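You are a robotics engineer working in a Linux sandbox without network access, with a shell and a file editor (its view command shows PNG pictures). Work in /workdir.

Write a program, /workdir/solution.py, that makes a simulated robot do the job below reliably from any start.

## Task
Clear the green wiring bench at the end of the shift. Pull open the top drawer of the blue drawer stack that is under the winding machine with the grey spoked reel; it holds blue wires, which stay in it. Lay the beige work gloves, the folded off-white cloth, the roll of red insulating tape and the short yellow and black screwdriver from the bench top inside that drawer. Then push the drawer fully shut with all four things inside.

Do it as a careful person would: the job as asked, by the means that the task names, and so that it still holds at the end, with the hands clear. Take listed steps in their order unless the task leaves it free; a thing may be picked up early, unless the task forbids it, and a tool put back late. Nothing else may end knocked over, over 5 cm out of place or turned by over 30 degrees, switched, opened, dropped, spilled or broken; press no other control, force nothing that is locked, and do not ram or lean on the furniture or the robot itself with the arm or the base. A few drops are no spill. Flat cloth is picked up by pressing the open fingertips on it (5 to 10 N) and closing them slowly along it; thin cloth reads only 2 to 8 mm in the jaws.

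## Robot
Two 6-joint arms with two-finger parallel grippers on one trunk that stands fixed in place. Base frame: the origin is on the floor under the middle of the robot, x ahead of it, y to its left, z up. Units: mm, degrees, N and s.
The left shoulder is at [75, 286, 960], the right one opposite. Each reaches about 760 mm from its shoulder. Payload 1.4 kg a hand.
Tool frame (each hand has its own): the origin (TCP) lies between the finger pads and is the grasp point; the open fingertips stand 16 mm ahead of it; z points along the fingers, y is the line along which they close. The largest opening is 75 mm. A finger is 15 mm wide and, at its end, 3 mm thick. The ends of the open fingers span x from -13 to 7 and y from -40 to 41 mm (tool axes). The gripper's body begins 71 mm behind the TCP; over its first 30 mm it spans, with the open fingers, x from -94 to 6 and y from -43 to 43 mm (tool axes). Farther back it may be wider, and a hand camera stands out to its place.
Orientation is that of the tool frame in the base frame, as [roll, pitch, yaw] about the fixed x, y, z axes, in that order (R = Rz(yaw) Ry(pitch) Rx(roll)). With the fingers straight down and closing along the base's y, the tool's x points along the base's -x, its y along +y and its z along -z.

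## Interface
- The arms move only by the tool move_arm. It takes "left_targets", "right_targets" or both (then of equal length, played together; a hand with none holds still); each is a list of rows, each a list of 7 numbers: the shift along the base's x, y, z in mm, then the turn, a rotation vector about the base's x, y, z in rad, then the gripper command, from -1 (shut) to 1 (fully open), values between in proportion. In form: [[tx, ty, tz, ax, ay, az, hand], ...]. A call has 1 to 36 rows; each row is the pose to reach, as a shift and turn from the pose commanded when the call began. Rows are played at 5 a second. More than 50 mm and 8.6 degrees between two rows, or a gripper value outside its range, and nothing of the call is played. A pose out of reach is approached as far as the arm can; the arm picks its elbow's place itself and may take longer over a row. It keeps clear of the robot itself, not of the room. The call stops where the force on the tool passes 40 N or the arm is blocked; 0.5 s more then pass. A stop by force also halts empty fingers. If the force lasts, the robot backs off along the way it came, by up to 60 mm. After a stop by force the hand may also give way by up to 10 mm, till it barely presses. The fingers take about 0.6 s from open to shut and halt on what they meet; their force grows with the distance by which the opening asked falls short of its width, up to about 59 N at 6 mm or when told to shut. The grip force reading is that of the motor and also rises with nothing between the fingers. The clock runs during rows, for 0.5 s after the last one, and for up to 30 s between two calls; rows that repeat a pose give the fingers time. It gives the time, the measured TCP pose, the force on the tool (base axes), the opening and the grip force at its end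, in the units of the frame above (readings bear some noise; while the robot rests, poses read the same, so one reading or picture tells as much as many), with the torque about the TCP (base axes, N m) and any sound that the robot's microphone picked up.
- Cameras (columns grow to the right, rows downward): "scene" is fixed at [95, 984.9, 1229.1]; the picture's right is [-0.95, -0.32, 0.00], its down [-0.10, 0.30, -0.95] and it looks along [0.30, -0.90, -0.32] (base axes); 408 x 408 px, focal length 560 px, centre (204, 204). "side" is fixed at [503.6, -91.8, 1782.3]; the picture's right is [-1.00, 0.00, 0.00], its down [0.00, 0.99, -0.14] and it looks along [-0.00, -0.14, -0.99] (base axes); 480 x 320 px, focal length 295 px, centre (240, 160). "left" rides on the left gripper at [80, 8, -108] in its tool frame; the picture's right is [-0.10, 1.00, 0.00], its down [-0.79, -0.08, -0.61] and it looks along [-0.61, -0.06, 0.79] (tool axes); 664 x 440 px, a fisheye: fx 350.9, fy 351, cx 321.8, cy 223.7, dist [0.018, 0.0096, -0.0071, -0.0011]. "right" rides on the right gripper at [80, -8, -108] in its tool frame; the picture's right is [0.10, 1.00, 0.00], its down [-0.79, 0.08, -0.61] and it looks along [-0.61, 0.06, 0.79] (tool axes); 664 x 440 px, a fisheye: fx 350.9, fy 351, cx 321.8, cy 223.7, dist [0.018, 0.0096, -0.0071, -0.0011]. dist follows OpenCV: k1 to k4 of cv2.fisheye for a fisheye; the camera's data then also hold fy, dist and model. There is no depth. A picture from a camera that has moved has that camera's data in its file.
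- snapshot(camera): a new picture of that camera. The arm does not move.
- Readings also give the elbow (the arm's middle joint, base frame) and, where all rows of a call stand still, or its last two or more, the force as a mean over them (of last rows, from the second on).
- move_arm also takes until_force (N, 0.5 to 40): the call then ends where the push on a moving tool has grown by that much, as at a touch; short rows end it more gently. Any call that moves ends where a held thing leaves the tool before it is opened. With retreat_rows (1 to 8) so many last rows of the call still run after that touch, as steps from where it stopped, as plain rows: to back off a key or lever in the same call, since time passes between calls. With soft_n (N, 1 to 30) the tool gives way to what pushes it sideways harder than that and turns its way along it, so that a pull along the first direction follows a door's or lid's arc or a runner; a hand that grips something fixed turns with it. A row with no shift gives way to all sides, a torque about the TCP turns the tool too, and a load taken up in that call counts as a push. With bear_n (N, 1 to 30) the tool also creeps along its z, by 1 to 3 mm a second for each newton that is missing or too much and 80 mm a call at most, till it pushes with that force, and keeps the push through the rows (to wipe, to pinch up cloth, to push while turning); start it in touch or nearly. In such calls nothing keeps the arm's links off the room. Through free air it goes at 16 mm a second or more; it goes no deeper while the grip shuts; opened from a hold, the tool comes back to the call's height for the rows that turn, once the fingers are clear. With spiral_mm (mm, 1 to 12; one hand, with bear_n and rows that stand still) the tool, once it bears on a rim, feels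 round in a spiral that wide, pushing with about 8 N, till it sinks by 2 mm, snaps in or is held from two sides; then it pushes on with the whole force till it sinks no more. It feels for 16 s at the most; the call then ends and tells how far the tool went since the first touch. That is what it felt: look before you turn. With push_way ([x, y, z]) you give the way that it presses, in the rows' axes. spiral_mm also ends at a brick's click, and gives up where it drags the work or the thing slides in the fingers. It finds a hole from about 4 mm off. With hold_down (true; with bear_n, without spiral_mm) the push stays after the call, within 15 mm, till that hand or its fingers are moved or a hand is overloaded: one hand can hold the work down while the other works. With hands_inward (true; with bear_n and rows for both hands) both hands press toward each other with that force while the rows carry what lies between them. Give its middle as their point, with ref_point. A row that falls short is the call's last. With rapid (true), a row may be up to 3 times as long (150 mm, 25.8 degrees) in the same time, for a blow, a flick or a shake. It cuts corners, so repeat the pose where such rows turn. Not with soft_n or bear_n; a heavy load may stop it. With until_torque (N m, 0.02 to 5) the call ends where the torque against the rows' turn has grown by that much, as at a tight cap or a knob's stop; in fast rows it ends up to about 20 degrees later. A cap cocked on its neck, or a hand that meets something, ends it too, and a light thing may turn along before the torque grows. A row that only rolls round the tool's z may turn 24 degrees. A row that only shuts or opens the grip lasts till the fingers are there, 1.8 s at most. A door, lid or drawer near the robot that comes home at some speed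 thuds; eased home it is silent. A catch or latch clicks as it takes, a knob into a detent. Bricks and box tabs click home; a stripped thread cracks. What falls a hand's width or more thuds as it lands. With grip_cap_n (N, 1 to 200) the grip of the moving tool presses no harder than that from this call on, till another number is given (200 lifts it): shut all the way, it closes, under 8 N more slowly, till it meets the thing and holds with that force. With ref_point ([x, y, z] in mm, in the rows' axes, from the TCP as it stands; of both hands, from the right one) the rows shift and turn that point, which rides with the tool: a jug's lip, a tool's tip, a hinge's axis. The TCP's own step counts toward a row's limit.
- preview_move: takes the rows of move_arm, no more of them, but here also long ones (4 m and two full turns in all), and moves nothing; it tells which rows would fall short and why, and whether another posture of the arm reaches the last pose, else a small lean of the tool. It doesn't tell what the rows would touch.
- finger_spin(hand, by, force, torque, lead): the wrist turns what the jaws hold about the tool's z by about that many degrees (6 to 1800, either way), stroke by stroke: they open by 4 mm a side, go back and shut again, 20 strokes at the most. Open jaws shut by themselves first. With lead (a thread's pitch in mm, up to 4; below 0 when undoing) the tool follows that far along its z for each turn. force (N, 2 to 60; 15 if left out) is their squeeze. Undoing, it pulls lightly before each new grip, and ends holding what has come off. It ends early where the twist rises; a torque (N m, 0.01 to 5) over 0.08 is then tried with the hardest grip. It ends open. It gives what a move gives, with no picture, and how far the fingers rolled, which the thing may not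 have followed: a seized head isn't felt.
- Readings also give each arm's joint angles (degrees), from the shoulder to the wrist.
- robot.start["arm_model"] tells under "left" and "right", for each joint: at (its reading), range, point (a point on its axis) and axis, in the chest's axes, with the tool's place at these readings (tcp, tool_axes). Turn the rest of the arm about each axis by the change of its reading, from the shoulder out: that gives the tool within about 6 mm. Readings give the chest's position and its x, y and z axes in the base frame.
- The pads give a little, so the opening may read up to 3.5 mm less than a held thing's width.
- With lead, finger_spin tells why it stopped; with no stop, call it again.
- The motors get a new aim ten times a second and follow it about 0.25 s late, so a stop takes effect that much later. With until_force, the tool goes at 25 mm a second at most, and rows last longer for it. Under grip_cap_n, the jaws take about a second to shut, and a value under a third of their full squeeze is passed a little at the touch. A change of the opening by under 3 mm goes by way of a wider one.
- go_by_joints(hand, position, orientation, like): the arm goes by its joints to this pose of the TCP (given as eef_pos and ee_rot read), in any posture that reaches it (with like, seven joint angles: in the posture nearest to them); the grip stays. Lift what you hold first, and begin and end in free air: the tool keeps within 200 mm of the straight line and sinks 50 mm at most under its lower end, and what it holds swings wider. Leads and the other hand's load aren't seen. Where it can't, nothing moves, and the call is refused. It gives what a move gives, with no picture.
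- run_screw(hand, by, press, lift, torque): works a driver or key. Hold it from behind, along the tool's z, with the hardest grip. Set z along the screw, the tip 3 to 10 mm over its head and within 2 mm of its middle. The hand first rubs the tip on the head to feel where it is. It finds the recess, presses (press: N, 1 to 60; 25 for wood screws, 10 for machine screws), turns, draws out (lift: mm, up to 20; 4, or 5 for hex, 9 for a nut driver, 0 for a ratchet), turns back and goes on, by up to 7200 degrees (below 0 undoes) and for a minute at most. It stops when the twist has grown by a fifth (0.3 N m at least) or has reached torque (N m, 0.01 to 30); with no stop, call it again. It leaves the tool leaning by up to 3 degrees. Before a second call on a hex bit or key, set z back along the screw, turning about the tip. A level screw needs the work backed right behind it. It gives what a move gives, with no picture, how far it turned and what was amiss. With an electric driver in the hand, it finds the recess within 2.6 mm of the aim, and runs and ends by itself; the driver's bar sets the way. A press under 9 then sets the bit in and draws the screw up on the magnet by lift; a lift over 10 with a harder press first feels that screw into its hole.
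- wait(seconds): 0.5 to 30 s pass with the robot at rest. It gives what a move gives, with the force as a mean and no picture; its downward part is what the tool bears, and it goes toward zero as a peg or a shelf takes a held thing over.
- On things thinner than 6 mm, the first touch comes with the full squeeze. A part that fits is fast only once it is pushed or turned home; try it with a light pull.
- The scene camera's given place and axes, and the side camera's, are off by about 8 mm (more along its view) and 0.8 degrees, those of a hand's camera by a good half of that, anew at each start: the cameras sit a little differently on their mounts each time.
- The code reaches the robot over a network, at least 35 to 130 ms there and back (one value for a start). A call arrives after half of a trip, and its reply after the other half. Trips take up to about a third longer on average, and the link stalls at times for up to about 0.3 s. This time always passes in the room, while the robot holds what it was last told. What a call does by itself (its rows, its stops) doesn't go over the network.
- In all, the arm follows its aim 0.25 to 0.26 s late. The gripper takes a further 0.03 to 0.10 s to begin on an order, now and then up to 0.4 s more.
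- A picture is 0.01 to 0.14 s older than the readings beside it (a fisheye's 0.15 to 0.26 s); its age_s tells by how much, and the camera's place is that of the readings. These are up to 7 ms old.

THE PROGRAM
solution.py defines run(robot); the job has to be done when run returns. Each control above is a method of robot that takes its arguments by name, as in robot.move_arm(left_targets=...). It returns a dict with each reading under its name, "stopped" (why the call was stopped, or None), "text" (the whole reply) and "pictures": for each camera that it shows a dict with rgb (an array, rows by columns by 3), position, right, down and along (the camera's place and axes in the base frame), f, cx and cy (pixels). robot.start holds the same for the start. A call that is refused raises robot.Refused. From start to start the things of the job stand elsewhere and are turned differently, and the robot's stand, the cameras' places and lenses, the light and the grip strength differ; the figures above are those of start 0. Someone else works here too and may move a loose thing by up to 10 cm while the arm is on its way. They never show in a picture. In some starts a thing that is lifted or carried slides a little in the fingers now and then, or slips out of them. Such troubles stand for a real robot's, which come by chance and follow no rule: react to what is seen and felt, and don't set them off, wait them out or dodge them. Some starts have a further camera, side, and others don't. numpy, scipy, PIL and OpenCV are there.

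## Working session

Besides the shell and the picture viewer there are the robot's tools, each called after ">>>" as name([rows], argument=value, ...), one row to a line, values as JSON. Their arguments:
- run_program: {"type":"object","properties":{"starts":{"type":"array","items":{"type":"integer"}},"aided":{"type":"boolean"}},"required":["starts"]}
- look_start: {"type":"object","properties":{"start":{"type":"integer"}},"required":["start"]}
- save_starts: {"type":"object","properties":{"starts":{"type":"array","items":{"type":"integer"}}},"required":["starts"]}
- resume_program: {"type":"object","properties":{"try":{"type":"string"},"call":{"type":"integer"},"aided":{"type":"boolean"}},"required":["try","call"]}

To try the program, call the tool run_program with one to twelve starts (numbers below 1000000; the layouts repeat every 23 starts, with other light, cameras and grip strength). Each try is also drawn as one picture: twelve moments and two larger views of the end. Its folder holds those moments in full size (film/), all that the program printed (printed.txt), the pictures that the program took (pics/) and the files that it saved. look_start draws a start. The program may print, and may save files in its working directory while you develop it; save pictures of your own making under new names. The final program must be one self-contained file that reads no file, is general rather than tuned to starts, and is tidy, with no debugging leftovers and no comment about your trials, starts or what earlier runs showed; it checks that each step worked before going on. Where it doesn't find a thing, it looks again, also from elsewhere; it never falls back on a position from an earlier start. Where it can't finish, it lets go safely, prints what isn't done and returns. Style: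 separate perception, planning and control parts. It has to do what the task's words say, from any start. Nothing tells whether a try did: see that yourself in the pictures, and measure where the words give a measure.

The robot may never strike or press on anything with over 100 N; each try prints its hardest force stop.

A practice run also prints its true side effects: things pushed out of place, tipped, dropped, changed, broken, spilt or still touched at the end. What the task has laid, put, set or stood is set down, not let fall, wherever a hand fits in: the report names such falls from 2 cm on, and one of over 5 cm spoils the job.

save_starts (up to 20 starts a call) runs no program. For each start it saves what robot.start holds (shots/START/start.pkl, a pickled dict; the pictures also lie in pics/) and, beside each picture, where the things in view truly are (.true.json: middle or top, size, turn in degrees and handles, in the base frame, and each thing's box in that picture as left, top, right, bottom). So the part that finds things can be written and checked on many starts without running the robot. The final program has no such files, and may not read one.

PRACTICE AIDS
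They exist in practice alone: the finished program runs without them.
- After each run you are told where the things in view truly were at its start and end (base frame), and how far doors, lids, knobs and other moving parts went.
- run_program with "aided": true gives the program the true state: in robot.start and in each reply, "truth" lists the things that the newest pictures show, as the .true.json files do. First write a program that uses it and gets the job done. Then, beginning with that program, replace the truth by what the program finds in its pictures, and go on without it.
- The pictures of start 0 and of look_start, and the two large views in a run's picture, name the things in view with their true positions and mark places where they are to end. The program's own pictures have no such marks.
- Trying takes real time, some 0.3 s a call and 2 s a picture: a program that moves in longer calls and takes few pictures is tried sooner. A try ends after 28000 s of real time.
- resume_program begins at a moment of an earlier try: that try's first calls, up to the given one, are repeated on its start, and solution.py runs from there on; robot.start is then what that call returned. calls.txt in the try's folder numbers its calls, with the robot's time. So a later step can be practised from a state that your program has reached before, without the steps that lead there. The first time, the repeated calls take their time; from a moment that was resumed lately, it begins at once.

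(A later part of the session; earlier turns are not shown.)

```bash
cd /workdir && cat src/c_plan.py src/c2_moves.py
```

```text
# =============================================================================
# Planning: the arms and the room
# =============================================================================

class Arm:
    """Closed-form kinematics of one arm in the bench frame, for many postures at once.

    A posture holds: the heading of the arm's plane, the slope of the upper arm,
    the bends of elbow and wrist, the wrist's swing out of the plane, the roll.
    """

    def __init__(self, start, side, base):
        model = start["arm_model"][side]
        chest = base @ Pose(np.array(start["chest position"]), np.array(start["chest axes"]).T)
        moving = [i for i, axis in enumerate(model["axis"]) if np.any(axis)]
        points = chest.out(np.array(model["point"])[moving])
        axes = unit(np.array(model["axis"])[moving] @ chest.R.T)
        tool = chest @ Pose(np.array(model["tcp"]), np.array(model["tool_axes"]).T)
        centre = points[5] + axes[5] * ((points[4] - points[5]) @ axes[5])
        self.ahead = bearing(base.R[:, 0])
        self.foot = np.array([*points[0][:2], points[1][2]])
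        self.offset = np.linalg.norm(points[1] - self.foot)
        self.links = np.linalg.norm(np.diff([*points[1:4], centre], axis=0), axis=1)
        self.centre = tool.into(centre)
        now = self.posture(tool)
        frames = self.frames(now)
        own_axes = [UP, -frames["across"], frames["across"], frames["across"], frames["swing"], tool.R[:, 2]]
        signs = np.sign(np.sum(axes * own_axes, axis=1))
        play = np.array(model["range"])[moving] - np.array(model["at"])[moving, None]
        self.limits = np.sort(now[:, None] + np.radians(play) * signs[:, None], axis=1)

    def frames(self, q):
        """Joint points and tool pose of postures q."""
        q = np.asarray(q, float)
        out = heading(q[..., 0] + self.ahead)
        across = np.cross(UP, out)
        slopes = q[..., 1:2] - np.cumsum(np.concatenate([0 * q[..., :1], q[..., 2:4]], -1), -1)
        ways = np.cos(slopes)[..., None] * out[..., None, :] + np.sin(slopes)[..., None] * UP
        shoulder = self.foot + self.offset * out
        chain = shoulder[..., None, :] + np.cumsum(ways * self.links[:, None], -2)
        swing = np.cross(ways[..., 2, :], across)
        z = np.cos(q[..., 4:5]) * ways[..., 2, :] + np.sin(q[..., 4:5]) * across
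        x = -np.cos(q[..., 5:]) * swing - np.sin(q[..., 5:]) * np.cross(z, swing)
        R = np.stack([x, np.cross(z, x), z], -1)
        return dict(shoulder=shoulder, elbow=chain[..., 0, :], wrist=chain[..., 1, :], centre=chain[..., 2, :],
                    across=across, swing=swing, p=chain[..., 2, :] - R @ self.centre, R=R)

    def pose(self, q):
        frames = self.frames(q)
        return Pose(frames["p"], frames["R"])

    def postures(self, p, R):
        """Postures for tool poses, and the spare reach (below 0: too far)."""
        centre = p + R @ self.centre - self.foot
        out = heading(bearing(centre))
        across = np.cross(UP, out)
        x, z = np.broadcast_to(R[..., 0], centre.shape), np.broadcast_to(R[..., 2], centre.shape)
        sideways = np.clip(np.sum(z * across, -1), -1, 1)
        way = unit(z - sideways[..., None] * across)
        wrist = centre - self.links[2] * way - self.offset * out
        r, h = np.sum(wrist * out, -1), wrist[..., 2]
        upper, fore = self.links[:2]
        bend = np.arccos(np.clip((r * r + h * h - upper ** 2 - fore ** 2) / (2 * upper * fore), -1, 1))
        slope = np.arctan2(h, r) + np.arctan2(fore * np.sin(bend), upper + fore * np.cos(bend))
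        pitch = wrap(slope - bend - np.arctan2(way[..., 2], np.sum(way * out, -1)))
        swing = np.cross(way, across)
        roll = np.arctan2(-np.sum(x * np.cross(z, swing), -1), -np.sum(x * swing, -1))
        q = np.stack([wrap(bearing(centre) - self.ahead), slope, bend, pitch, np.arcsin(sideways), roll], -1)
        return q, upper + fore - np.hypot(r, h)

    def posture(self, pose):
        return self.postures(pose.p, pose.R)[0]

    def joint_room(self, q):
        """The least angle to a joint's end; the straight elbow does not count as one."""
        room = np.minimum(q - self.limits[:, 0], self.limits[:, 1] - q)
        room[..., 2] = self.limits[2, 1] - q[..., 2]
        return room.min(-1)

    def distance(self, points):
        """Level distance from the arm's first axis."""
        return np.linalg.norm((points - self.foot)[..., :2], axis=-1)

    def balls(self, q, opening=FULL_OPENING, load=NO_LOAD):
        """Balls (x, y, z, radius) that cover the arm, what hangs in the hand, and the hand."""
        f = self.frames(q)
        rise = np.cross(unit(f["wrist"] - f["elbow"]), f["across"])
        parts = [(f["shoulder"] + k * (f["elbow"] - f["shoulder"]), 48) for k in (0.5, 0.75, 1)]
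        parts += [(f["elbow"] + k * (f["wrist"] - f["elbow"]) + 45 * (1 - k) ** 0.5 * rise, 42)
                  for k in (0.15, 0.4, 0.6, 0.8, 1)]
        parts += [(f["centre"], 42), (f["centre"] + 40 * f["swing"], 38)]
        parts += [(f["p"] + ball[:3], ball[3]) for ball in load]
        parts += [(f["p"] + f["R"] @ ball[:3], ball[3]) for ball in hand_balls(opening)]
        return np.stack([np.concatenate([c, np.full_like(c[..., :1], r)], -1) for c, r in parts], -2)


def hand_balls(opening):
    """Balls in the tool frame that cover gripper and camera; the six of the fingers' ends come last."""
    body = [(x, y, -84, 14) for x in (-82, -44, -6) for y in (-31, 0, 31)]
    body += [(-44, 0, -120, 38), (88, 0, -116, 22), (50, 0, -118, 12), (15, 0, -120, 12)]
    finger = [(-70, 12, -68, 11), (-40, 14, -60, 14), (-8, 14, -60, 14), (-22, 9, -38, 12),
              (-4, 9, -32, 10), (-4, 5, -10, 8), (-2, 2, 12, 4)]
    return np.array(body + [(x, side * (opening / 2 + y), z, r) for x, y, z, r in finger for side in (-1, 1)], float)


def signed_distance(beyond):
    return np.linalg.norm(np.maximum(beyond, 0), axis=-1) + np.minimum(beyond.max(-1), 0)


def box_distance(points, box):
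    return signed_distance(np.maximum(np.array(box[0::2]) - points, points - np.array(box[1::2])))


def reel_distance(points, reel):
    x, z, radius, back, front = reel
    return signed_distance(np.stack([np.hypot(points[..., 0] - x, points[..., 2] - z) - radius,
                                     np.maximum(back - points[..., 1], points[..., 1] - front)], -1))


@dataclass
class Room:
    """What an arm has to keep clear of."""
    base: Pose                  # the robot's base frame
    drawn: float                # how far the drawer is out; may be one value for each posture
    drawer: list                # boxes round its parts when it is shut
    things: list                # boxes round the loose things
    other_arm: np.ndarray       # balls

    def gaps(self, balls):
        """For each ball, the gap to the nearest obstacle."""
        points = balls[..., :3]
        in_drawer = points - np.asarray(self.drawn)[..., None, None] * OUT
        in_base = self.base.into(points)
        gaps = [box_distance(points, box) for box in FURNITURE + MACHINES + self.things]
        gaps += [reel_distance(points, reel) for reel in REELS]
        gaps += [box_distance(in_drawer, box) for box in self.drawer]
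        gaps += [box_distance(in_base, box) for box in TRUNK]
        gaps += [np.linalg.norm(points - ball[:3], axis=-1) - ball[3] for ball in self.other_arm]
        return np.min(gaps, 0) - balls[..., 3]

    def clearance(self, arm, q, opening, load=NO_LOAD, tips_back=np.zeros(3)):
        """For each posture, the least gap to the room and from the hand to its own upper arm.

        Fingers that are meant to touch are judged as if they stood tips_back away.
        """
        balls = arm.balls(q, opening, load)
        balls[..., -6:, :3] += tips_back
        upper, hand = balls[..., :3, None, :], balls[..., None, 10:, :]
        own = np.linalg.norm(upper[..., :3] - hand[..., :3], axis=-1) - upper[..., 3] - hand[..., 3]
        gaps = self.gaps(balls)
        gaps[..., -6:] *= 2             # the fingertips' place is known best
        gaps[..., :10] -= 5             # that of the arm's links least
        return np.minimum(gaps.min(-1), own.min((-1, -2)) + 15)


def travel(a, b):
    return np.linalg.norm((b - a) * JOINT_WEIGHTS, axis=-1)


def between(a, b, step=15.0):
    return np.linspace(a, b, int(travel(a, b) / step) + 2)


def find_route(room, arm, start, goal, opening, load, margin=35.0):
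    """Postures that lead from start to goal through free air, or None."""
    ends = np.array([start, goal])
    end_gaps = room.clearance(arm, ends, opening, load)

    def free(q):
        near_ends = end_gaps - 3 + 0.1 * travel(q[:, None], ends)
        return room.clearance(arm, q, opening, load) >= np.minimum(margin, near_ends.min(1))

    def linked(a, b):
        return free(between(a, b)).all()

    if linked(start, goal):
        return [start, goal]
    raised = [arm.posture(arm.pose(q).shifted(height * UP)) for height in (80, 160, 240) for q in ends]
    rng = np.random.default_rng(0)
    for spread in (50, 100, 200, 320):
        nodes = start + rng.random((240, 1)) * (goal - start)
        nodes = nodes + rng.normal(size=nodes.shape) * spread / JOINT_WEIGHTS * [1, 1, 1, 0.6, 0.25, 0.3]
        nodes = np.vstack([raised, nodes])
        nodes = nodes[(arm.joint_room(nodes) > 0.1) & (nodes[:, 2] > 0.35)]
        nodes = nodes[free(nodes)]
        nodes = nodes[np.argsort(travel(start, nodes) + travel(nodes, goal))][:40]
        firsts, lasts = [], []
        for node in nodes:
            from_start, to_goal = linked(start, node), linked(node, goal)
            if from_start and to_goal:
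                return [start, node, goal]
            firsts += [node] * int(from_start)
            lasts += [node] * int(to_goal)
        pairs = sorted(itertools.product(firsts, lasts),
                       key=lambda n: travel(start, n[0]) + travel(*n) + travel(n[1], goal))
        for first, last in pairs[:40]:
            if linked(first, last):
                return [start, first, last, goal]
    return find_route(room, arm, start, goal, opening, load, margin - 12) if margin > 20 else None


# =============================================================================
# Planning: the moves of the job
# =============================================================================

HOVER = 35.0        # how far over a thing the last look at it is taken
# How to drag each thing: how far from its middle the fingers may press, the penalty for that,
# the height they press at, and the distance from the arm within which it can be grasped.
FETCHES = {"tape": ((0, 8, 16, 24), (0, 1, 3, 5), 12, 590), "screwdriver": ((-42, -35), (0, 2), 2, 590),
           "cloth": ((25, 35, 45, 53), (0, 0.3, 1, 2), 6, 620)}
SHUNNED = {"gloves": 0.5, "cloth": 0.8, "wires": 1.0, "tape": 3.0, "screwdriver": 3.0}      # as ground for others


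@dataclass
class Plan:
    """Key poses of the tool for one move."""
    poses: list
    cost: float


def shortfall(value, wanted):
    return np.maximum(1 - value / wanted, 0) ** 2


def cheapest(room, arm, points, axes, cost, opening, tips_back, load=NO_LOAD, least_gap=8.0, spare=(20, 50)):
    """The best of many candidates that the arm can do, or None.

    points and axes hold a list of key poses; each has a value for every candidate.
    An arm that is nearly stretched moves roughly; spare tells how much reach must and should be left.
    """
    p = np.stack([np.broadcast_to(point, (len(cost), 3)) for point in points], 1)
    R = np.stack([np.broadcast_to(one, (len(cost), 3, 3)) for one in axes], 1)
    q, left = arm.postures(p, R)
    left, joints = left.min(1), arm.joint_room(q).min(1)
    cost = cost + 4 * shortfall(joints, 0.35) + 3 * shortfall(left - spare[1] + 30, 30)
    order = np.array([i for i in np.argsort(cost) if joints[i] > 0.05 and left[i] > spare[0]], int)
    keys = np.arange(len(points))
    blend = np.maximum(1 - np.abs(np.arange(0, keys[-1] + 0.1, 0.25)[:, None] - keys), 0)
    room = replace(room, drawn=blend @ np.broadcast_to(room.drawn, keys.shape))
    best = None
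    for first in range(0, len(order), 60):
        some = order[first:first + 60]
        if best and cost[some[0]] > best.cost:
            break
        on_the_way = arm.postures(blend @ p[some], tool_axes(blend @ R[some, ..., 2], blend @ R[some, ..., 1]))[0]
        gaps = room.clearance(arm, on_the_way, opening, load, tips_back).min(1)
        total = np.where(gaps >= least_gap, cost[some] + 8 * shortfall(gaps, 35), np.inf)
        if total.min() < (best.cost if best else np.inf):
            i = some[np.argmin(total)]
            best = Plan([Pose(*pose) for pose in zip(p[i], R[i])], total.min())
    return best


def feasible(room, arm, pose, opening):
    """Whether the fingers can be set down at a pose."""
    return bool(cheapest(room, arm, [pose.p], [pose.R], np.zeros(1), opening, 13 * UP, least_gap=2, spare=(4, 0)))


def sideways(swing, tilt, flip):
    """Orientations that point into the bench and close across a bar that runs along it."""
    way = np.stack([np.sin(swing), -np.cos(swing) * np.cos(tilt), -np.cos(swing) * np.sin(tilt)], -1)
    return tool_axes(way, flip[:, None] * np.cross(way, ALONG))


def tips_over(point, axes, height):
    """TCP positions that put the fingers' ends over a point, their lowest corner at a height."""
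    corner = 10 * np.abs(axes[..., 2, 0])
    return point * [1, 1, 0] + (height + corner)[..., None] * UP - axes @ TIP


def plan_drawer(room, arm, goal):
    """Key poses at the handle: well clear of it, before it, on it from where it is until it is out by goal,
    and before it again. Pressing it home takes some more reach."""
    x, swing, tilt, more, flip, lift = grid((-35, 0, 35), degrees(-45, 45, 15), degrees(10, 59, 7),
                                            degrees(0, 50, 10), (-1, 1), (60, 30, 0) if room.drawn > 100 else [0])
    stations = room.drawn + np.array([0, 0, 0, 0.5, 1, 1]) * (goal - room.drawn)
    axes = [sideways(swing, tilt + more * y / max(*stations, PULLS[-1]), flip) for y in stations]
    points = [x[:, None] * ALONG + y * OUT + HANDLE * UP for y in stations]
    for end in (0, 1, -1):
        points[end] = points[end] - np.interp(stations[end], (0, 200), (55, 40)) * axes[end][..., 2]
    points[0] = points[0] + lift[:, None] * UP
    cost = 1.5 * swing ** 2 + (x / 70) ** 2 + 3 * (tilt - 0.4) ** 2 + more ** 2 + (lift.max() - lift) / 20
    return cheapest(replace(room, drawn=stations), arm, points, axes, cost, 20, 0 * UP,
                    least_gap=8 if goal else 2, spare=(20, 50) if goal else (10, 66))


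def handle_opening(pose):
    """The steeper the tool, the less room its inner finger has behind the handle."""
    return float(np.interp(-pose.R[2, 2], (0.7, 0.92), (56, 36)))


def overhang(gloves):
    """The point near the middle of the gloves where they stand out farthest toward the bench's edge."""
    points = trace(np.vstack([gloves.outline, gloves.outline[:1]]))
    points = points[np.abs(points[:, 0] - gloves.middle[0]) < 17]
    return points[np.argmax(points[:, 1])]


def plan_gloves(room, arm, gloves, wires):
    """Key poses that take the gloves by their overhang and lay them at the drawer's back.

    They are: before the gloves, on them, lifted, carried along, carried out,
    hanging on the floor, laid down, drawn back from under them, and clear.
    """
    swing, tilt, flip, carry, steep, place, back = grid(degrees(-30, 30, 10), degrees(2, 14, 3), (-1, 1),
                                                        degrees(5, 45, 10), degrees(42, 58, 8), (25, 40), (45, 33))
    askew = wrap(bearing(gloves.axis), np.pi)
    level = sideways(swing, tilt, flip)
    carried, hanging = (sideways(swing - askew, slope, flip) for slope in (carry, steep))
    on = np.array([overhang(gloves)[0], EDGE + 18, TOP + 13])
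    x = (place + (on - gloves.middle) @ heading(askew))[:, None] * ALONG
    high = -10 * OUT + (TOP + 175) * UP
    y = np.clip(wires[2] - 105, 18, 50)
    down = x + [0, y + 30, 653]
    points = [on - back[:, None] * level[..., 2], on, on[0] * ALONG + high, x + high, x + [0, 85, 930], x + [0, y, 750],
              down, down + 20 * OUT - 10 * hanging[..., 2], down + 20 * OUT - 60 * hanging[..., 2] + 110 * UP]
    axes = [level, level, sideways(swing, (tilt + carry) / 2, flip), carried] + [hanging] * 5
    cost = 3 * swing ** 2 + 20 * (tilt - 0.09) ** 2 + carry ** 2 + 2 * (steep - 0.73) + (40 - place) / 50
    return cheapest(room, arm, points, axes, cost + (45 - back) / 20, 62, 14 * OUT, least_gap=2, spare=(10, 50))


def from_above(on, axes, back):
    """TCP positions on the way to some: where the camera has them in view, just over them, and on them."""
    return [on + HOVER * UP - back[:, None] * axes[..., 2], on + HOVER * UP, on]


def plan_grasp(room, arm, thing, tilt):
    """Key poses that lead round a small thing from above; the fingers close across it, if it is long."""
    long = thing.shape.symmetry > 0
    azimuths = bearing(thing.axis) + np.array([0, np.pi]) if long else degrees(0, 350, 10)
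    azimuth, side, back = grid(azimuths, degrees(-15, 15, 5) if long else [0], (70, 120))
    axes = turn(side[:, None] * heading(azimuth)) @ leaning(azimuth, tilt)
    opening = grasp_opening(thing)
    on = tips_over(thing.middle + 7 * axes[..., 2], axes, TOP + opening / 2 * np.abs(axes[:, 2, 1]))
    cost = 3 * (np.abs(tilt) - 0.3) ** 2 + 40 * side ** 2 - back / 100 + 1.2
    return cheapest(room, arm, from_above(on, axes, back), [axes] * 3, cost, opening, 13 * UP)


def grasp_opening(thing):
    return min(np.ptp(thing.shape.corners[:, 1]) + 24, FULL_OPENING)


def plan_pinch(room, arm, cloth):
    """Key poses that lead on to an edge of the cloth from above, with the outer finger a little lower."""
    side, along, tilt, flip, back = grid(range(4), (-25, -12, 0, 12, 25), degrees(-30, 30, 7.5), (-1, 1), (70, 120))
    first, second = cloth.outline[side.astype(int)], cloth.outline[side.astype(int) - 1]
    edge = unit(second - first)
    outward = np.cross(UP, edge)
    way = edge * np.sin(tilt)[:, None] - UP * np.cos(tilt)[:, None] - 0.09 * outward
    axes = tool_axes(way, flip[:, None] * outward)
    on = tips_over((first + second) / 2 + along[:, None] * edge - 11 * outward, axes, TOP + 3)
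    cost = 4 * tilt ** 2 + (along / 35) ** 2 + 1.5 * (1 - outward[:, 1]) - back / 100 + 1.2
    return cheapest(room, arm, from_above(on, axes, back), [axes] * 3, cost, FULL_OPENING, 10 * UP)


def plan_drag(room, arm, thing, spots, penalties, shifts):
    """Key poses that set the shut fingers on one of some spots and slide a thing by one of some shifts."""
    sweeps = thing.outline + 5 * UP + np.linspace(0, 1, 7)[:, None, None, None] * shifts[:, None]
    gaps = np.min([box_distance(sweeps, box) for box in MACHINES + room.things], 0).min(-1)
    shifts = shifts[np.all(gaps >= np.minimum(gaps[0] - 1, 4), 0)]
    if not len(shifts):
        return None
    shifts = shifts[np.argsort(np.linalg.norm(shifts, axis=1))[:6]]
    spot, shift, aside, tilt, roll = grid(range(len(spots)), range(len(shifts)), degrees(-20, 20, 10),
                                          degrees(15, 65, 5), np.radians([-105, -90, -75, 0, 75, 90, 105]))
    spots, penalties, shifts = spots[spot.astype(int)], penalties[spot.astype(int)], shifts[shift.astype(int)]
    axes = leaning(bearing(spots - arm.foot) + aside, tilt, roll)
    on = tips_over(spots, axes, spots[:, 2])
    cost = 3 * tilt ** 2 + penalties + np.linalg.norm(shifts, axis=1) / 60
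    points = from_above(on, axes, np.full(len(on), 100)) + [on + shifts, on + shifts + 60 * UP]
    return cheapest(room, arm, points, [axes] * 5, cost, 0, 10 * UP, least_gap=3, spare=(6, 44))


def plan_fetch(room, arm, name, thing):
    """A drag that brings a thing that is too far for a grasp toward the arm."""
    offsets, penalties, height, reach = FETCHES[name]
    spots = thing.middle + np.outer(offsets, unit((arm.foot - thing.middle) * [1, 1, 0])) + height * UP
    shifts = level_grid((-240, 240, -40, 240), 0, 20).reshape(-1, 3)
    near = arm.distance(thing.middle + shifts) < min(reach, arm.distance(thing.middle) - 30)
    shifts = shifts[near & (thing.middle[1] + shifts[:, 1] < EDGE - 40)]
    return plan_drag(room, arm, thing, spots, np.array(penalties), shifts)


def plan_nudge(room, arm, gloves):
    """A drag that makes the gloves stand out over the bench's edge."""
    shifts = np.outer((0, -30, 30), ALONG) + (EDGE + 19 - overhang(gloves)[1]) * OUT
    return plan_drag(room, arm, gloves, gloves.middle + 24 * UP[None], np.zeros(1), shifts)


def crowding(spots, radius, laid):
    """How much a disc at each spot would lie on what is in the drawer."""
    return sum(SHUNNED[name] * np.clip(1 - box_distance(spots, (*box[:4], 0, 2 * TOP)) / radius, 0, 1.5)
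               for name, box in laid.items())


def plan_set_down(room, arm, thing, grip, laid, leeway=0.0):
    """Key poses over and on a free spot of the drawer for a thing that was gripped at the pose grip.

    A plan that is made well ahead needs some leeway.
    """
    x, y, spin, lean = grid(np.arange(-150, 151, 20), np.arange(30, room.drawn - 90, 15),
                            degrees(0, 345, 15), degrees(-16, 16, 16))
    on = np.stack([x, y, grip.p[2] - TOP + FLOOR + 20 * np.abs(lean)], -1)
    spins = turn((spin[:, None] - bearing(grip.R[:, 1])) * UP)
    axes = spins @ grip.R @ turn(lean[:, None] * OUT)
    fits = arm.postures(on, axes)[1] > 0
    on, spins, axes, lean = on[fits], spins[fits], axes[fits], lean[fits]
    outline = np.vstack([trace(thing.outline - thing.middle, step=25), np.outer((-30, 0, 30), grip.R[:, 1])])
    spots = on[:, None] + outline @ np.swapaxes(spins, 1, 2)
    margin = -box_distance(spots, open_floor(room.drawn)).max(1)
    crowded = crowding(spots, 20, laid)
    cost = 2 * crowded.mean(1) + crowded.max(1) + 20 * shortfall(margin, 22) + 12 * lean ** 2
    return cheapest(room, arm, [on + (TOP + 55 - FLOOR) * UP, on], [axes] * 2, cost, FULL_OPENING, 10 * UP,
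                    least_gap=8 + leeway, spare=(12 + leeway, 50))


def plan_transfer(room, arm, thing, laid):
    """The grasp that is best together with the setting down that can follow it."""
    grasps = [plan_grasp(room, arm, thing, tilt) for tilt in degrees(-35, 35, 7)]
    best = None
    for grasp in sorted(filter(None, grasps), key=lambda plan: plan.cost):
        if best and grasp.cost + 1.5 > best.cost:
            break
        set_down = plan_set_down(room, arm, thing, grasp.poses[-1], laid, 5)
        if set_down and (not best or grasp.cost + set_down.cost < best.cost):
            best = Plan(grasp.poses, grasp.cost + set_down.cost)
    return best


def plan_spread(room, arm, grip, laid):
    """Key poses that lay the hanging cloth flat: high, its end on the ground, half way, and down."""
    x, y, angle, flip, tilt, more = grid(np.arange(-130, 111, 15), np.arange(50, room.drawn - 120, 25),
                                         degrees(0, 330, 30), (-1, 1), degrees(0, 40, 5), degrees(0, 15, 15))
    middle, forward = np.stack([x, y, np.full_like(x, FLOOR + 26)], -1), heading(angle)
    upper, lower = (tool_axes(leaning(bearing(middle - arm.foot), slope)[..., 2], flip[:, None] * forward)
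                    for slope in (tilt + more, tilt))
    end = middle - forward * HANG / 2
    points = [middle + (HANG + 139) * UP, end + HANG * UP,
              end + 0.6 * HANG * (forward + UP), end + 0.9 * HANG * forward + 25 * UP]
    cost = crowding(middle, 70, {name: box for name, box in laid.items() if name != "gloves"})
    if "gloves" in laid:    # on them it leaves most of the floor free
        cost += np.linalg.norm((middle - box_middle(laid["gloves"]))[:, :2], axis=1) / 40
    cost += 2 * (np.sum(lower[..., 2] * forward, 1) + 0.26) ** 2 + more + 0.5 * np.sin(2 * angle) ** 2
    cost += 5 * (upper[:, 2, 0] - grip.R[2, 0]) ** 2
    return cheapest(room, arm, points, [upper, upper, lower, lower], cost, 40, 10 * UP, least_gap=4, spare=(10, 50))


def plan_passage(room, arm, start, goal, point, opening, load):
    """A pose at a point that lies well on the way between two postures."""
    azimuth, tilt, roll = grid(degrees(0, 330, 30), degrees(0, 45, 15), degrees(0, 345, 15))
    axes = leaning(azimuth, tilt, roll)
    q = arm.postures(point, axes)[0]
    return cheapest(room, arm, [point], [axes], (travel(start, q) + travel(q, goal)) / 60, opening, 0 * UP, load)


def clear_of_fingers(rays):
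    """Whether some directions from a hand's camera, in tool axes, show in its picture past the open fingers."""
    pitch, aside = np.arctan2(-rays[..., 0], rays[..., 2]), np.abs(rays[..., 1])
    return (pitch > 0.08) & (aside < 0.68) & ((pitch < 0.52) | (aside < 0.18) & (pitch < 0.95))


def plan_view(room, arm, area, height, near, used=()):
    """A pose close to the posture near from which the hand's camera sees a level area, away from used places."""
    targets = np.stack(grid(np.linspace(*area[:2], 6), np.linspace(*area[2:4], 5), [height + 5]), -1)
    azimuth, tilt, distance, roll = grid(degrees(0, 330, 30), degrees(5, 53, 16), (260, 330, 400, 480),
                                         degrees(0, 345, 15))
    sights = leaning(azimuth, tilt, roll)
    eyes = targets.mean(0) - distance[:, None] * sights[..., 2]
    axes = sights @ turn(0.32 * OUT)
    points = eyes - axes @ CAMERA
    seen = clear_of_fingers(unit(targets - eyes[:, None]) @ axes)
    seen &= ~hidden(targets + 0 * eyes[:, None], eyes[:, None], bench_solids(room.drawn))
    cost = 10 * (1 - seen.mean(1)) + 2 * tilt ** 2 + distance / 400 + travel(near, arm.postures(points, axes)[0]) / 500
    cost += sum(10 * shortfall(np.linalg.norm(points - place, axis=1), 200) for place in used)
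    return cheapest(room, arm, [points], [axes], cost, FULL_OPENING, 0 * UP, least_gap=25)
```

```bash
cd /workdir && cat src/b1_picture.py src/b4_eyes.py src/x_dev.py t26.py
```

```text
# =============================================================================
# Perception: pictures, and fitting known edges to them
# =============================================================================

def ramp(value, zero, one):
    return np.clip((value - zero) / (one - zero), 0, 1)


def sample(image, pixels):
    """Values of an image at pixels (column, row) of any array shape; nan outside it."""
    flat = np.nan_to_num(pixels.reshape(-1, 2), nan=-9.0)
    return ndimage.map_coordinates(image, flat.T[::-1], order=1, cval=np.nan).reshape(pixels.shape[:-1])


def hues(rgb):
    """Brightness, and the logarithms of red and of blue against green."""
    rgb = cv2.GaussianBlur(np.asarray(rgb, np.float32), (0, 0), 0.8) + 4
    return rgb[..., 1], np.log(rgb[..., 0] / rgb[..., 1]), np.log(rgb[..., 2] / rgb[..., 1])


def given_pose(data):
    axes = Rotation.from_matrix(np.array([data["right"], data["down"], data["along"]], float).T)
    return Pose(np.array(data["position"], float), axes.as_matrix())


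class Camera:
    """A camera's lens, and its colour cast as the greys of its first picture show it."""

    def __init__(self, data):
        self.focal = np.array([data["f"], data.get("fy", data["f"])])
        self.middle = np.array([data["cx"], data["cy"]]) - 0.5
        self.bend = np.r_[np.array(data["dist"])[::-1], 1.0] if "dist" in data else None
        light, red, blue = hues(data["rgb"])
        self.cast = np.array([0.0, -0.05])
        for reach in (0.16, 0.1, 0.07):
            grey = (np.hypot(red - self.cast[0], blue - self.cast[1]) < reach) & (light > 60) & (light < 235)
            if grey.sum() > 500:
                self.cast = np.array([np.median(red[grey]), np.median(blue[grey])])

    def pixels(self, seen):
        """Pixels of points in the camera's frame; nan for those behind the lens."""
        if self.bend is None:
            plane = seen[..., :2] / np.where(seen[..., 2:] > 1, seen[..., 2:], np.nan)
        else:
            radius = np.linalg.norm(seen[..., :2], axis=-1, keepdims=True) + 1e-9
            angle = np.arctan2(radius, seen[..., 2:])
            angle = np.where(angle < 1.5, angle, np.nan)
            plane = seen[..., :2] / radius * angle * np.polyval(self.bend, angle ** 2)
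        return plane * self.focal + self.middle

    def colour_maps(self, rgb):
        """How much each pixel looks like each material."""
        light, red, blue = hues(rgb)
        red, blue = red - self.cast[0], blue - self.cast[1]
        warmth = red - blue
        green = ramp(red, -0.12, -0.28) * ramp(blue, 0.02, -0.10)
        shade = light / np.median(light[green > 0.8] if np.sum(green > 0.8) > 500 else light)
        plain = ramp(red, -0.14, -0.05) * ramp(blue, 0.08, 0.04) * ramp(warmth, 0.30, 0.20)
        beige = ramp(warmth, 0.15, 0.23) * ramp(warmth, 0.52, 0.44) * ramp(red, -0.02, 0.04) * ramp(blue, -0.07, -0.11)
        white = plain * ramp(shade, 0.6, 0.85)
        return {
            "green": green, "grey": plain, "white": white, "beige": beige,
            "pale": np.maximum(white, beige), "ground": np.maximum(green, 0.7 * white),
            "blue": ramp(red, -0.20, -0.45) * ramp(blue, 0.08, 0.18),
            "violet": ramp(blue + 0.3 * red, 0.12, 0.26),
            "wood": ramp(warmth, 0.18, 0.44) * ramp(red, -0.05, 0.05) * ramp(red, 0.55, 0.40),
            "red": ramp(red, 0.20, 0.40) * ramp(blue, -0.32, -0.20),
            "yellow": ramp(-blue - 1.7 * red, 0.06, 0.22) * ramp(red, -0.12, -0.02) * ramp(blue, -0.28, -0.42),
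            "cream": plain * ramp(warmth, 0.035, 0.075) * ramp(warmth, 0.22, 0.16) * ramp(shade, 0.6, 0.8),
            "dark": -1.5 * np.log(light),
        }


class Picture:
    """A picture as colour maps, with the camera's pose.

    That is off from the given one by an error: a turn about a pivot and a shift,
    which are expected to be as large as spread tells. align() finds the error.
    """

    def __init__(self, camera, rgb, given, pivot, spread):
        self.camera, self.given, self.pivot = camera, given, pivot
        self.spread = np.repeat(spread, 3)
        self.error = np.zeros(6)
        self.maps = camera.colour_maps(rgb)

    @property
    def pose(self):
        return self.placed(self.error)

    def placed(self, error):
        swing = turn(error[:3])
        return Pose(self.pivot + swing @ (self.given.p - self.pivot) + error[3:], swing @ self.given.R)

    def project(self, points):
        return self.camera.pixels(self.pose.into(points))

    def look_up(self, material, points):
        return sample(self.maps[material], self.project(points))

    def blank_out(self, bodies):
        """Forget what the picture shows where some convex bodies are."""
        mask = np.zeros(self.maps["dark"].shape, np.uint8)
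        for body in bodies:
            pixels = self.project(trace(silhouette(body, self.pose.p)))
            cv2.fillPoly(mask, [pixels[np.isfinite(pixels[:, 0])].astype(np.int32)], 1)
        mask = cv2.dilate(mask, np.ones((9, 9), np.uint8)) > 0
        for image in self.maps.values():
            image[mask] = np.nan


def box_corners(box):
    return np.array(list(itertools.product(box[:2], box[2:4], box[4:])), float)


def rings(centres, radii, axis):
    """Points round an axis; their hull is a cylinder or the like."""
    circle = heading(degrees(0, 350, 10)) @ tool_axes(axis, np.array([0.3, 0.5, 0.7])).T
    return (np.asarray(centres, float)[:, None] + np.reshape(radii, (-1, 1, 1)) * circle).reshape(-1, 3)


def silhouette(body, eye):
    """The closed outline of the hull of some points as seen from eye, clockwise."""
    way = np.clip(eye, body.min(0), body.max(0)) - eye
    seen = (body - eye) @ tool_axes(way if way.any() else body.mean(0) - eye, np.array([0.3, 0.5, 0.7]))
    hull = cv2.convexHull((seen[:, :2] / seen[:, 2:]).astype(np.float32), returnPoints=False).ravel()
    return body[np.r_[hull, hull[0]]]


def trace(line, lead=0.0, step=2.0):
    """Evenly spaced points along a line of straight pieces."""
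    lengths = np.r_[0, np.cumsum(np.linalg.norm(np.diff(line, axis=0), axis=1))]
    marks = np.arange(0.3, lengths[-1] - 0.2, step) + lead
    return np.stack([np.interp(marks, lengths, column) for column in line.T], -1)


def hidden(points, eye, boxes):
    """Whether one of some boxes stands between the eye and each point."""
    rays = np.where(np.abs(points - eye) < 1e-6, 1e-6, points - eye)
    covered = np.zeros(points.shape[:-1], bool)
    for box in boxes:
        low, high = (np.array(box[0::2]) + 2.5 - eye) / rays, (np.array(box[1::2]) - 2.5 - eye) / rays
        covered |= np.minimum(low, high).max(-1).clip(0) < np.maximum(low, high).min(-1).clip(None, 1)
    return covered


@dataclass
class Border:
    """A line that has a material on its right as it is seen (or, with a sign of -1, on its left)."""
    line: np.ndarray
    material: str
    sign: int = 1
    loose: bool = False


class Edges:
    """Points on the borders that a picture should show.

    Where they show depends on a state: a level move (x, y, turn about a pivot)
    of the loose borders, followed by the picture's error.
    """

    def __init__(self, picture, borders, solids, pivot):
        self.picture, self.pivot = picture, pivot
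        points, ahead = (np.vstack([trace(border.line, lead) for border in borders]) for lead in (0.0, 0.1))
        owners = np.repeat(np.arange(len(borders)), [len(trace(border.line)) for border in borders])
        pixels = picture.project(points)
        keep = np.flatnonzero(np.all(np.abs(pixels - picture.camera.middle) < picture.camera.middle + 30, 1))
        keep = keep[np.unique(np.c_[owners[keep], pixels[keep] // 6], axis=0, return_index=True)[1]]
        keep = keep[~hidden(points[keep], picture.pose.p, solids)]
        self.points, self.ahead, self.owners = points[keep], ahead[keep], owners[keep]
        self.materials, self.signs, self.loose = (np.array([getattr(border, field) for border in borders])[self.owners]
                                                  for field in ("material", "sign", "loose"))

    def pixels(self, points, state):
        moved = level_pose(self.pivot + [*state[:2], 0], state[2]).out(points - self.pivot)
        seen = self.picture.placed(state[3:]).into(np.where(self.loose[:, None], moved, points))
        return self.picture.camera.pixels(seen)

    def measure(self, state, reach):
        """How the points move across their borders with the state, and how much
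        like its border the picture looks at each whole offset from each point."""
        pixels = self.pixels(self.points, state)
        normals = unit(self.pixels(self.ahead, state) - pixels) @ [[0, -1], [1, 0]]
        steps = np.array([0.5, 0.5, 1e-3, 1e-3, 1e-3, 1e-3, 0.5, 0.5, 0.5])
        moved = np.array([self.pixels(self.points, state + step) for step in np.diag(steps)])
        jacobian = np.nan_to_num(np.sum((moved - pixels) * normals, -1).T / steps)
        spots = pixels[:, None] + np.arange(-reach - 3, reach + 4)[:, None] * normals[:, None]
        profiles = np.zeros(spots.shape[:2])
        for material in set(self.materials):
            mine = self.materials == material
            profiles[mine] = sample(self.picture.maps[material], spots[mine]) * self.signs[mine, None]
        responses = ndimage.correlate1d(profiles, [0.25, 0.35, 0.4, 0, -0.4, -0.35, -0.25], axis=1)[:, 3:-3]
        return jacobian, np.nan_to_num(responses).clip(0, 1)

    def search(self, spread, reach=80):
        """The state that fits best among many likely ones, drawn ever closer round the best so far."""
        jacobian, responses = self.measure(np.zeros(9), reach)
        rng, best = np.random.default_rng(0), np.zeros((1, 9))
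        for count, width, blur, keep in ((5000, 1.1, 7, 25), (120, 0.35, 4, 12), (150, 0.15, 2.5, 1)):
            tries = (best[:, None] + width * rng.normal(size=(len(best), count, 9))).reshape(-1, 9) * (spread > 0)
            offsets = np.clip(np.rint(tries * spread @ jacobian.T).astype(int) + reach, 0, 2 * reach)
            blurred = ndimage.gaussian_filter1d(responses, blur, axis=1, mode="constant")
            votes = blurred[np.arange(len(jacobian)), offsets].sum(1) * np.exp(-0.012 * np.sum(tries ** 2, 1))
            best = tries[np.argsort(-votes)[:keep]]
        return best[0] * spread

    def misses(self, state, reach):
        """The Jacobian, how far each border lies from its point in pixels, and how far to trust that."""
        jacobian, responses = self.measure(state, reach)
        offsets = np.arange(-reach, reach + 1)
        peaks = np.argmax(responses * np.exp(-0.5 * (offsets / reach) ** 2), 1)
        near = responses ** 2 * (np.abs(offsets - offsets[peaks, None]) <= 2)
        misses = near @ offsets / (near.sum(1) + 1e-9)
        strong = (responses[np.arange(len(peaks)), peaks] > 0.35) & (np.abs(offsets[peaks]) < reach)
        return jacobian, misses, strong / (1 + (2 * misses / reach) ** 2)


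def align(pictures, model, solids=(), freedom=(0, 0, 0), pivot=np.zeros(3)):
    """Fit the borders that model(eye) gives to some pictures, and set the pictures' errors.

    The loose borders may move by about as much as freedom tells. Returns their move
    (x, y, turn) and how many points fit on the fixed borders and on the loose ones.
    """
    views = [Edges(picture, model(picture.pose.p), solids, pivot) for picture in pictures]
    spread = np.concatenate([freedom, *(picture.spread for picture in pictures)])
    columns = [np.r_[0:3, 3 + 6 * i:9 + 6 * i] for i in range(len(views))]
    states = [np.r_[0, 0, 0, view.picture.error] if view.picture.error.any() else view.search(spread[mine])
              for view, mine in zip(views, columns)]
    for reach in (14, 10, 7, 5, 4, 4):
        normal, pull, fits = np.eye(len(spread)), np.zeros(len(spread)), np.zeros(2, int)
        for view, mine, state in zip(views, columns, states):
            jacobian, misses, trust = view.misses(state, reach)
            rows = jacobian * spread[mine] * trust[:, None] / EDGE_NOISE
            normal[np.ix_(mine, mine)] += rows.T @ rows
            pull[mine] += rows.T @ ((misses + jacobian @ state) * trust / EDGE_NOISE)
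            fits += np.bincount(view.loose[trust > 0.6], minlength=2)
        solution = np.linalg.solve(normal, pull) * spread
        states = [solution[mine] for mine in columns]
    for picture, state in zip(pictures, states):
        picture.error = state[3:]
    return states[0][:3], fits


# =============================================================================
# Perception: the cameras
# =============================================================================

class Eyes:
    """The robot's cameras, and where those of the hands sit on their grippers."""

    def __init__(self, robot):
        self.robot = robot
        start, shots = robot.start, robot.start["pictures"]
        self.cameras = {name: Camera(shot) for name, shot in shots.items()}
        self.mounts = {side: find_mount(self.cameras[side], shots[side], read_tool(start, side),
                                        start[f"{side}_opening"]) for side in SIDES}

    def shoot(self, name):
        return self.robot.snapshot(camera=name)["pictures"][name]

    def fixed_picture(self, name, shot, base):
        given = base @ given_pose(shot)
        return Picture(self.cameras[name], shot["rgb"], given, given.p, FIXED_SPREAD)

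    def hand_picture(self, side, shot, tool, opening, doubt=1.0):
        """The picture of a hand that is taken to be at the pose tool."""
        picture = Picture(self.cameras[side], shot["rgb"], self.mounts[side], tool.p, doubt * np.array(HAND_SPREAD))
        picture.blank_out(gripper_bodies(opening))
        picture.given = tool @ picture.given
        return picture

    def find_base(self, shots, readings):
        """The robot's base frame in the bench frame, or None if the bench does not show well."""
        def pictures(base):
            return [self.hand_picture(name, shot, base @ read_tool(readings, name), readings[f"{name}_opening"])
                    if name in SIDES else self.fixed_picture(name, shot, base) for name, shot in shots.items()]

        model = borders_of([(*body[:3], True) for body in bench_bodies(0)])
        base = guess_bench(pictures(level_pose(np.zeros(3), 0))).inverse()
        for freedom in ((25, 25, 0.05), (15, 15, 0.03)):
            move, fits = align(pictures(base), model, bench_solids(0), freedom)
            base = level_pose([*move[:2], 0], move[2]).inverse() @ base
        return base if fits.sum() > 500 else None




import pickle, time, traceback
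np.set_printoptions(precision=1, suppress=True, linewidth=220)
REC=[]
def T(truth,name):
    for t in truth or []:
        if name in t['name'] and 'centre' in t: return t
def true_base(truth):
    D=T(truth,'drawer'); a=unit(D['axis']); h=np.array(D['handles'][0])-a*D['now']; h[2]=0
    return Pose(h,np.array([[a[1],-a[0],0],a,UP]).T).inverse()
def tplace(t,B,n):
    c=B.out(t['centre'])
    if n=='screwdriver': ax=unit((c-B.out(t['handles'][0]))*[1,1,0]); return np.r_[(c-22*ax)[:2],bearing(ax)]
    if n=='cloth': o=B.out(t['corners']); return np.r_[c[:2],bearing(o[1]-o[0])]
    return np.r_[c[:2],bearing(B.R@heading(np.radians(t['yaw']))) if n=='gloves' else 0]
class Spy:
    """logs calls and records pictures"""
    def __init__(s,robot):
        s.r=robot; s.start=robot.start; s.Refused=robot.Refused; s.last=robot.start; s.n=0; s.job=None
        s.truth={}; s.keep(robot.start); s.base=true_base(s.truth.values()) if T(s.truth.values(),'drawer') else None
    def keep(s,r):
        for t in r.get('truth') or []:
            if 'centre' in t: s.truth[t['name']]=t
    def move_arm(s,**k):
        r=s.r.move_arm(**k); s.last=r; s.n+=1; s.keep(r)
        side='left' if 'left_targets' in k else 'right'; B=s.job.base
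        rows=k[side+'_targets']; p=B@read_tool(r,side)
        F=np.array(r.get(side+'_mean force',r[side+'_ft_force']))
        ex=[a+':'+str(b)[:60] for a,b in r.items() if not a.startswith(('left_','right_','chest')) and a not in ('text','truth','pictures','clock','stopped','stops so far') and "allow" not in a and "stopped" not in a]
        print(f"{'!' if r['stopped'] or ex else ' '} #{s.n} {r['clock']:.0f}s {side[0]} n{len(rows)} d={B.R@rows[-1][:3]} p={p.p} F={B.R@F} o={r[side+'_opening']} g={r[side+'_grasp_force']:.0f}",(r["stopped"] or "")[:90],*ex)
        return r
    def snapshot(s,camera):
        r=s.r.snapshot(camera=camera); s.n+=1; s.keep(r); s.shot=r
        return r
    def __getattr__(s,k): return getattr(s.r,k)
def show(spy,name):
    t=T(spy.truth.values(),name); B=spy.base
    if not t or not B: return ''
    if name=='cloth': return f"true {B.out(t['centre'])} top {t['top_z']} open {t['lies_open']}"
    return f"true {B.out(t['centre'])} tilt {t['tilt']} {t['foot_top_z']}"
def wrapm(cls,name,after=None,before=None):
    f=getattr(cls,name)
    def g(self,*a,**k):
        if before: before(self,*a,**k)
        r=f(self,*a,**k)
        if after: after(self,r,*a,**k)
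        return r
    setattr(cls,name,g)
def _look_before(self,hand,*a): self._pre=(hand.pose,hand.doubt,self.drawn)
def _look(self,p,hand,*a):
    spy=self.robot; D=T(spy.truth.values(),'drawer')
    REC.append(dict(n=spy.n,cam=hand.side,pic=spy.shot['pictures'][hand.side],truth=list(spy.truth.values()),tool=self._pre[0],doubt=self._pre[1],drawn=self._pre[2],opening=hand.opening,things={k:(t.pose.p,t.pose.R) for k,t in self.things.items()},error=p.error,held=hand.held))
    REC[-1]['tool']=(self._pre[0].p,self._pre[0].R)
    print(f"  look {len(REC)-1} #{spy.n} {hand.side[0]} at {hand.pose.p.round()} fits {FITS[0]} d {np.degrees(p.error[:3])} {p.error[3:]} sum {np.degrees(hand.error[:3])} {hand.error[3:]} drawn {self.drawn:.1f}",D['now'] if D else '')
def _sight(self,found,p,names):
    spy=self.robot; out=''
    for n in found:
        th=self.things[n]; me=np.r_[th.middle[:2],bearing(th.axis)]; out+=f' {n} ({me[0]:.0f} {me[1]:.0f} {np.degrees(me[2]):.0f})'
        t=T(spy.truth.values(),n)
        if t and spy.base: e=me-tplace(t,spy.base,n); out+=' e(%.0f %.0f %.0f)'%(e[0],e[1],np.degrees(wrap(e[2],th.shape.symmetry or 1e-9)))
    print('    sight',out,'' if len(names)>1 or found else 'NOT '+names[0])
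wrapm(Worker,'look',_look,_look_before); wrapm(Worker,'sight',_sight)
wrapm(Hand,'press',lambda s,r,*a,**k:print('    press','%.1f'%r,s.pose.p,'aim',s.aim.p))
wrapm(Hand,'grip',lambda s,r,n,*a,**k:print('    grip',n,s.opening))
wrapm(Job,'put_away',lambda s,r,n:print('   laid',n,np.round(s.laid[n][:4]),show(s.robot,n)),lambda s,n:print('==',n,'#%d'%s.robot.n,s.robot.last['clock']))
for _n in ('open_drawer','shut_drawer','drag','search_bench','search_drawer'): wrapm(Job,_n,None,lambda s,*a,_n=_n,**k:print('--',_n,*a[:1],'#%d'%s.robot.n))
FITS=[0]
def _logf(name,fmt):
    f=globals()[name]
    def g(*a,**k):
        r=f(*a,**k); fmt(r,*a); return r
    globals()[name]=g
_logf('align',lambda r,*a:FITS.__setitem__(0,r[1]))
def _area(p,n,d):
    return top_view(p,TELLTALES[n][0],np.add(open_floor(d,12)[:4],(0,0,-50,0)),FLOOR+12,bench_solids(d))[1].sum()*16
_logf('find_in_drawer',lambda r,p,n,d:print('    in drawer',n,p and _area(p,n,d),r and np.round(r[:4])))
_logf('still_there',lambda r,*a:print('    still',r))
DEPTH=[0]
def _plan(name):
    f=globals()[name]
    def g(room,arm,*a,**k):
        DEPTH[0]+=1; r=f(room,arm,*a,**k); DEPTH[0]-=1
        if r and not DEPTH[0]: print('   ',name,'%.1f'%r.cost,'s%.0f'%min(arm.postures(P.p,P.R)[1] for P in r.poses),r.poses[-1].p.round(),np.degrees(arm.posture(r.poses[-1])).round())
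        return r
    globals()[name]=g
for _n in ('plan_drawer','plan_gloves','plan_transfer','plan_pinch','plan_drag','plan_set_down','plan_spread'): _plan(_n)
_init=Worker.__init__
def _init2(self,robot):
    robot.job=self; _init(self,robot); print('base',self.base.p,np.degrees(bearing(self.base.R[:,0])).round(1),robot.base and robot.base.p)
Worker.__init__=_init2
_run=run
def run(robot):
    spy=Spy(robot); pickle.dump(robot.start,open('start.pkl','wb'))
    with open('log.txt','w') as f, contextlib.redirect_stdout(f):
        try: _run(spy); print('clock',spy.last['clock'],'calls',spy.n)
        except Exception: print(traceback.format_exc())
        finally: pickle.dump(REC,open('rec.pkl','wb'))
    print(*[l for l in open('log.txt') if l[0] not in ' -=b'][-14:],sep='')
import pickle,re,glob,sys
exec(open('/tmp/fake_sol.py').read())
def jac(arm,q):
    P=arm.pose(q); J=[]
    for i in range(6):
        d=np.zeros(6); d[i]=1e-4; Q=arm.pose(q+d); J.append(np.r_[turn_vector(Q.R@P.R.T),Q.p-P.p]/1e-4)
    return np.array(J).T
def data(run):
    rec=pickle.load(open(f'runs/{run}/rec.pkl','rb')); st=pickle.load(open(f'runs/{run}/start.pkl','rb'))
    L=open(f'runs/{run}/log.txt').read(); m=re.search(r'base \[(.*?)\] (\S+)',L)
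    base=level_pose(np.array(m[1].split(),float),np.radians(float(m[2])))
    arms={s:Arm(st,s,base) for s in SIDES}; out=[]
    for m in re.finditer(r'look (\d+) #\d+ (.) at \[.*?\] fits \[(.*?)\] d \[(.*?)\] \[(.*?)\] sum \[(.*?)\] \[(.*?)\]',L):
        r=rec[int(m[1])]; f=np.array(m[3].split(),int); d=np.r_[np.radians(np.array(m[4].split(),float)),np.array(m[5].split(),float)]
        e=np.r_[np.radians(np.array(m[6].split(),float)),np.array(m[7].split(),float)]
        pre=e-d; P=Pose(r['tool'][0]-pre[3:],turn(-pre[:3])@r['tool'][1]); arm=arms[r['cam']]; q=arm.posture(P)
        out.append(dict(i=int(m[1]),side=r['cam'],q=q,e=e,fits=f.sum(),J=jac(arm,q),arm=arm,P=P,fresh=r['doubt']==1,held=r['held']))
    return out
if __name__=='__main__':
  for run in sys.argv[1:]:
    for side in SIDES:
        print(run,side)
        for d in data(run):
            if d['side']==side and d['fresh'] and d['fits']>60:
                print('%2d f%3d'%(d['i'],d['fits']),np.degrees(d['q']).round().astype(int),'tool e',np.degrees(d['e'][:3]@d['P'].R),d['e'][3:]@d['P'].R,'dq',np.degrees(np.linalg.solve(d['J'],d['e'])))
```

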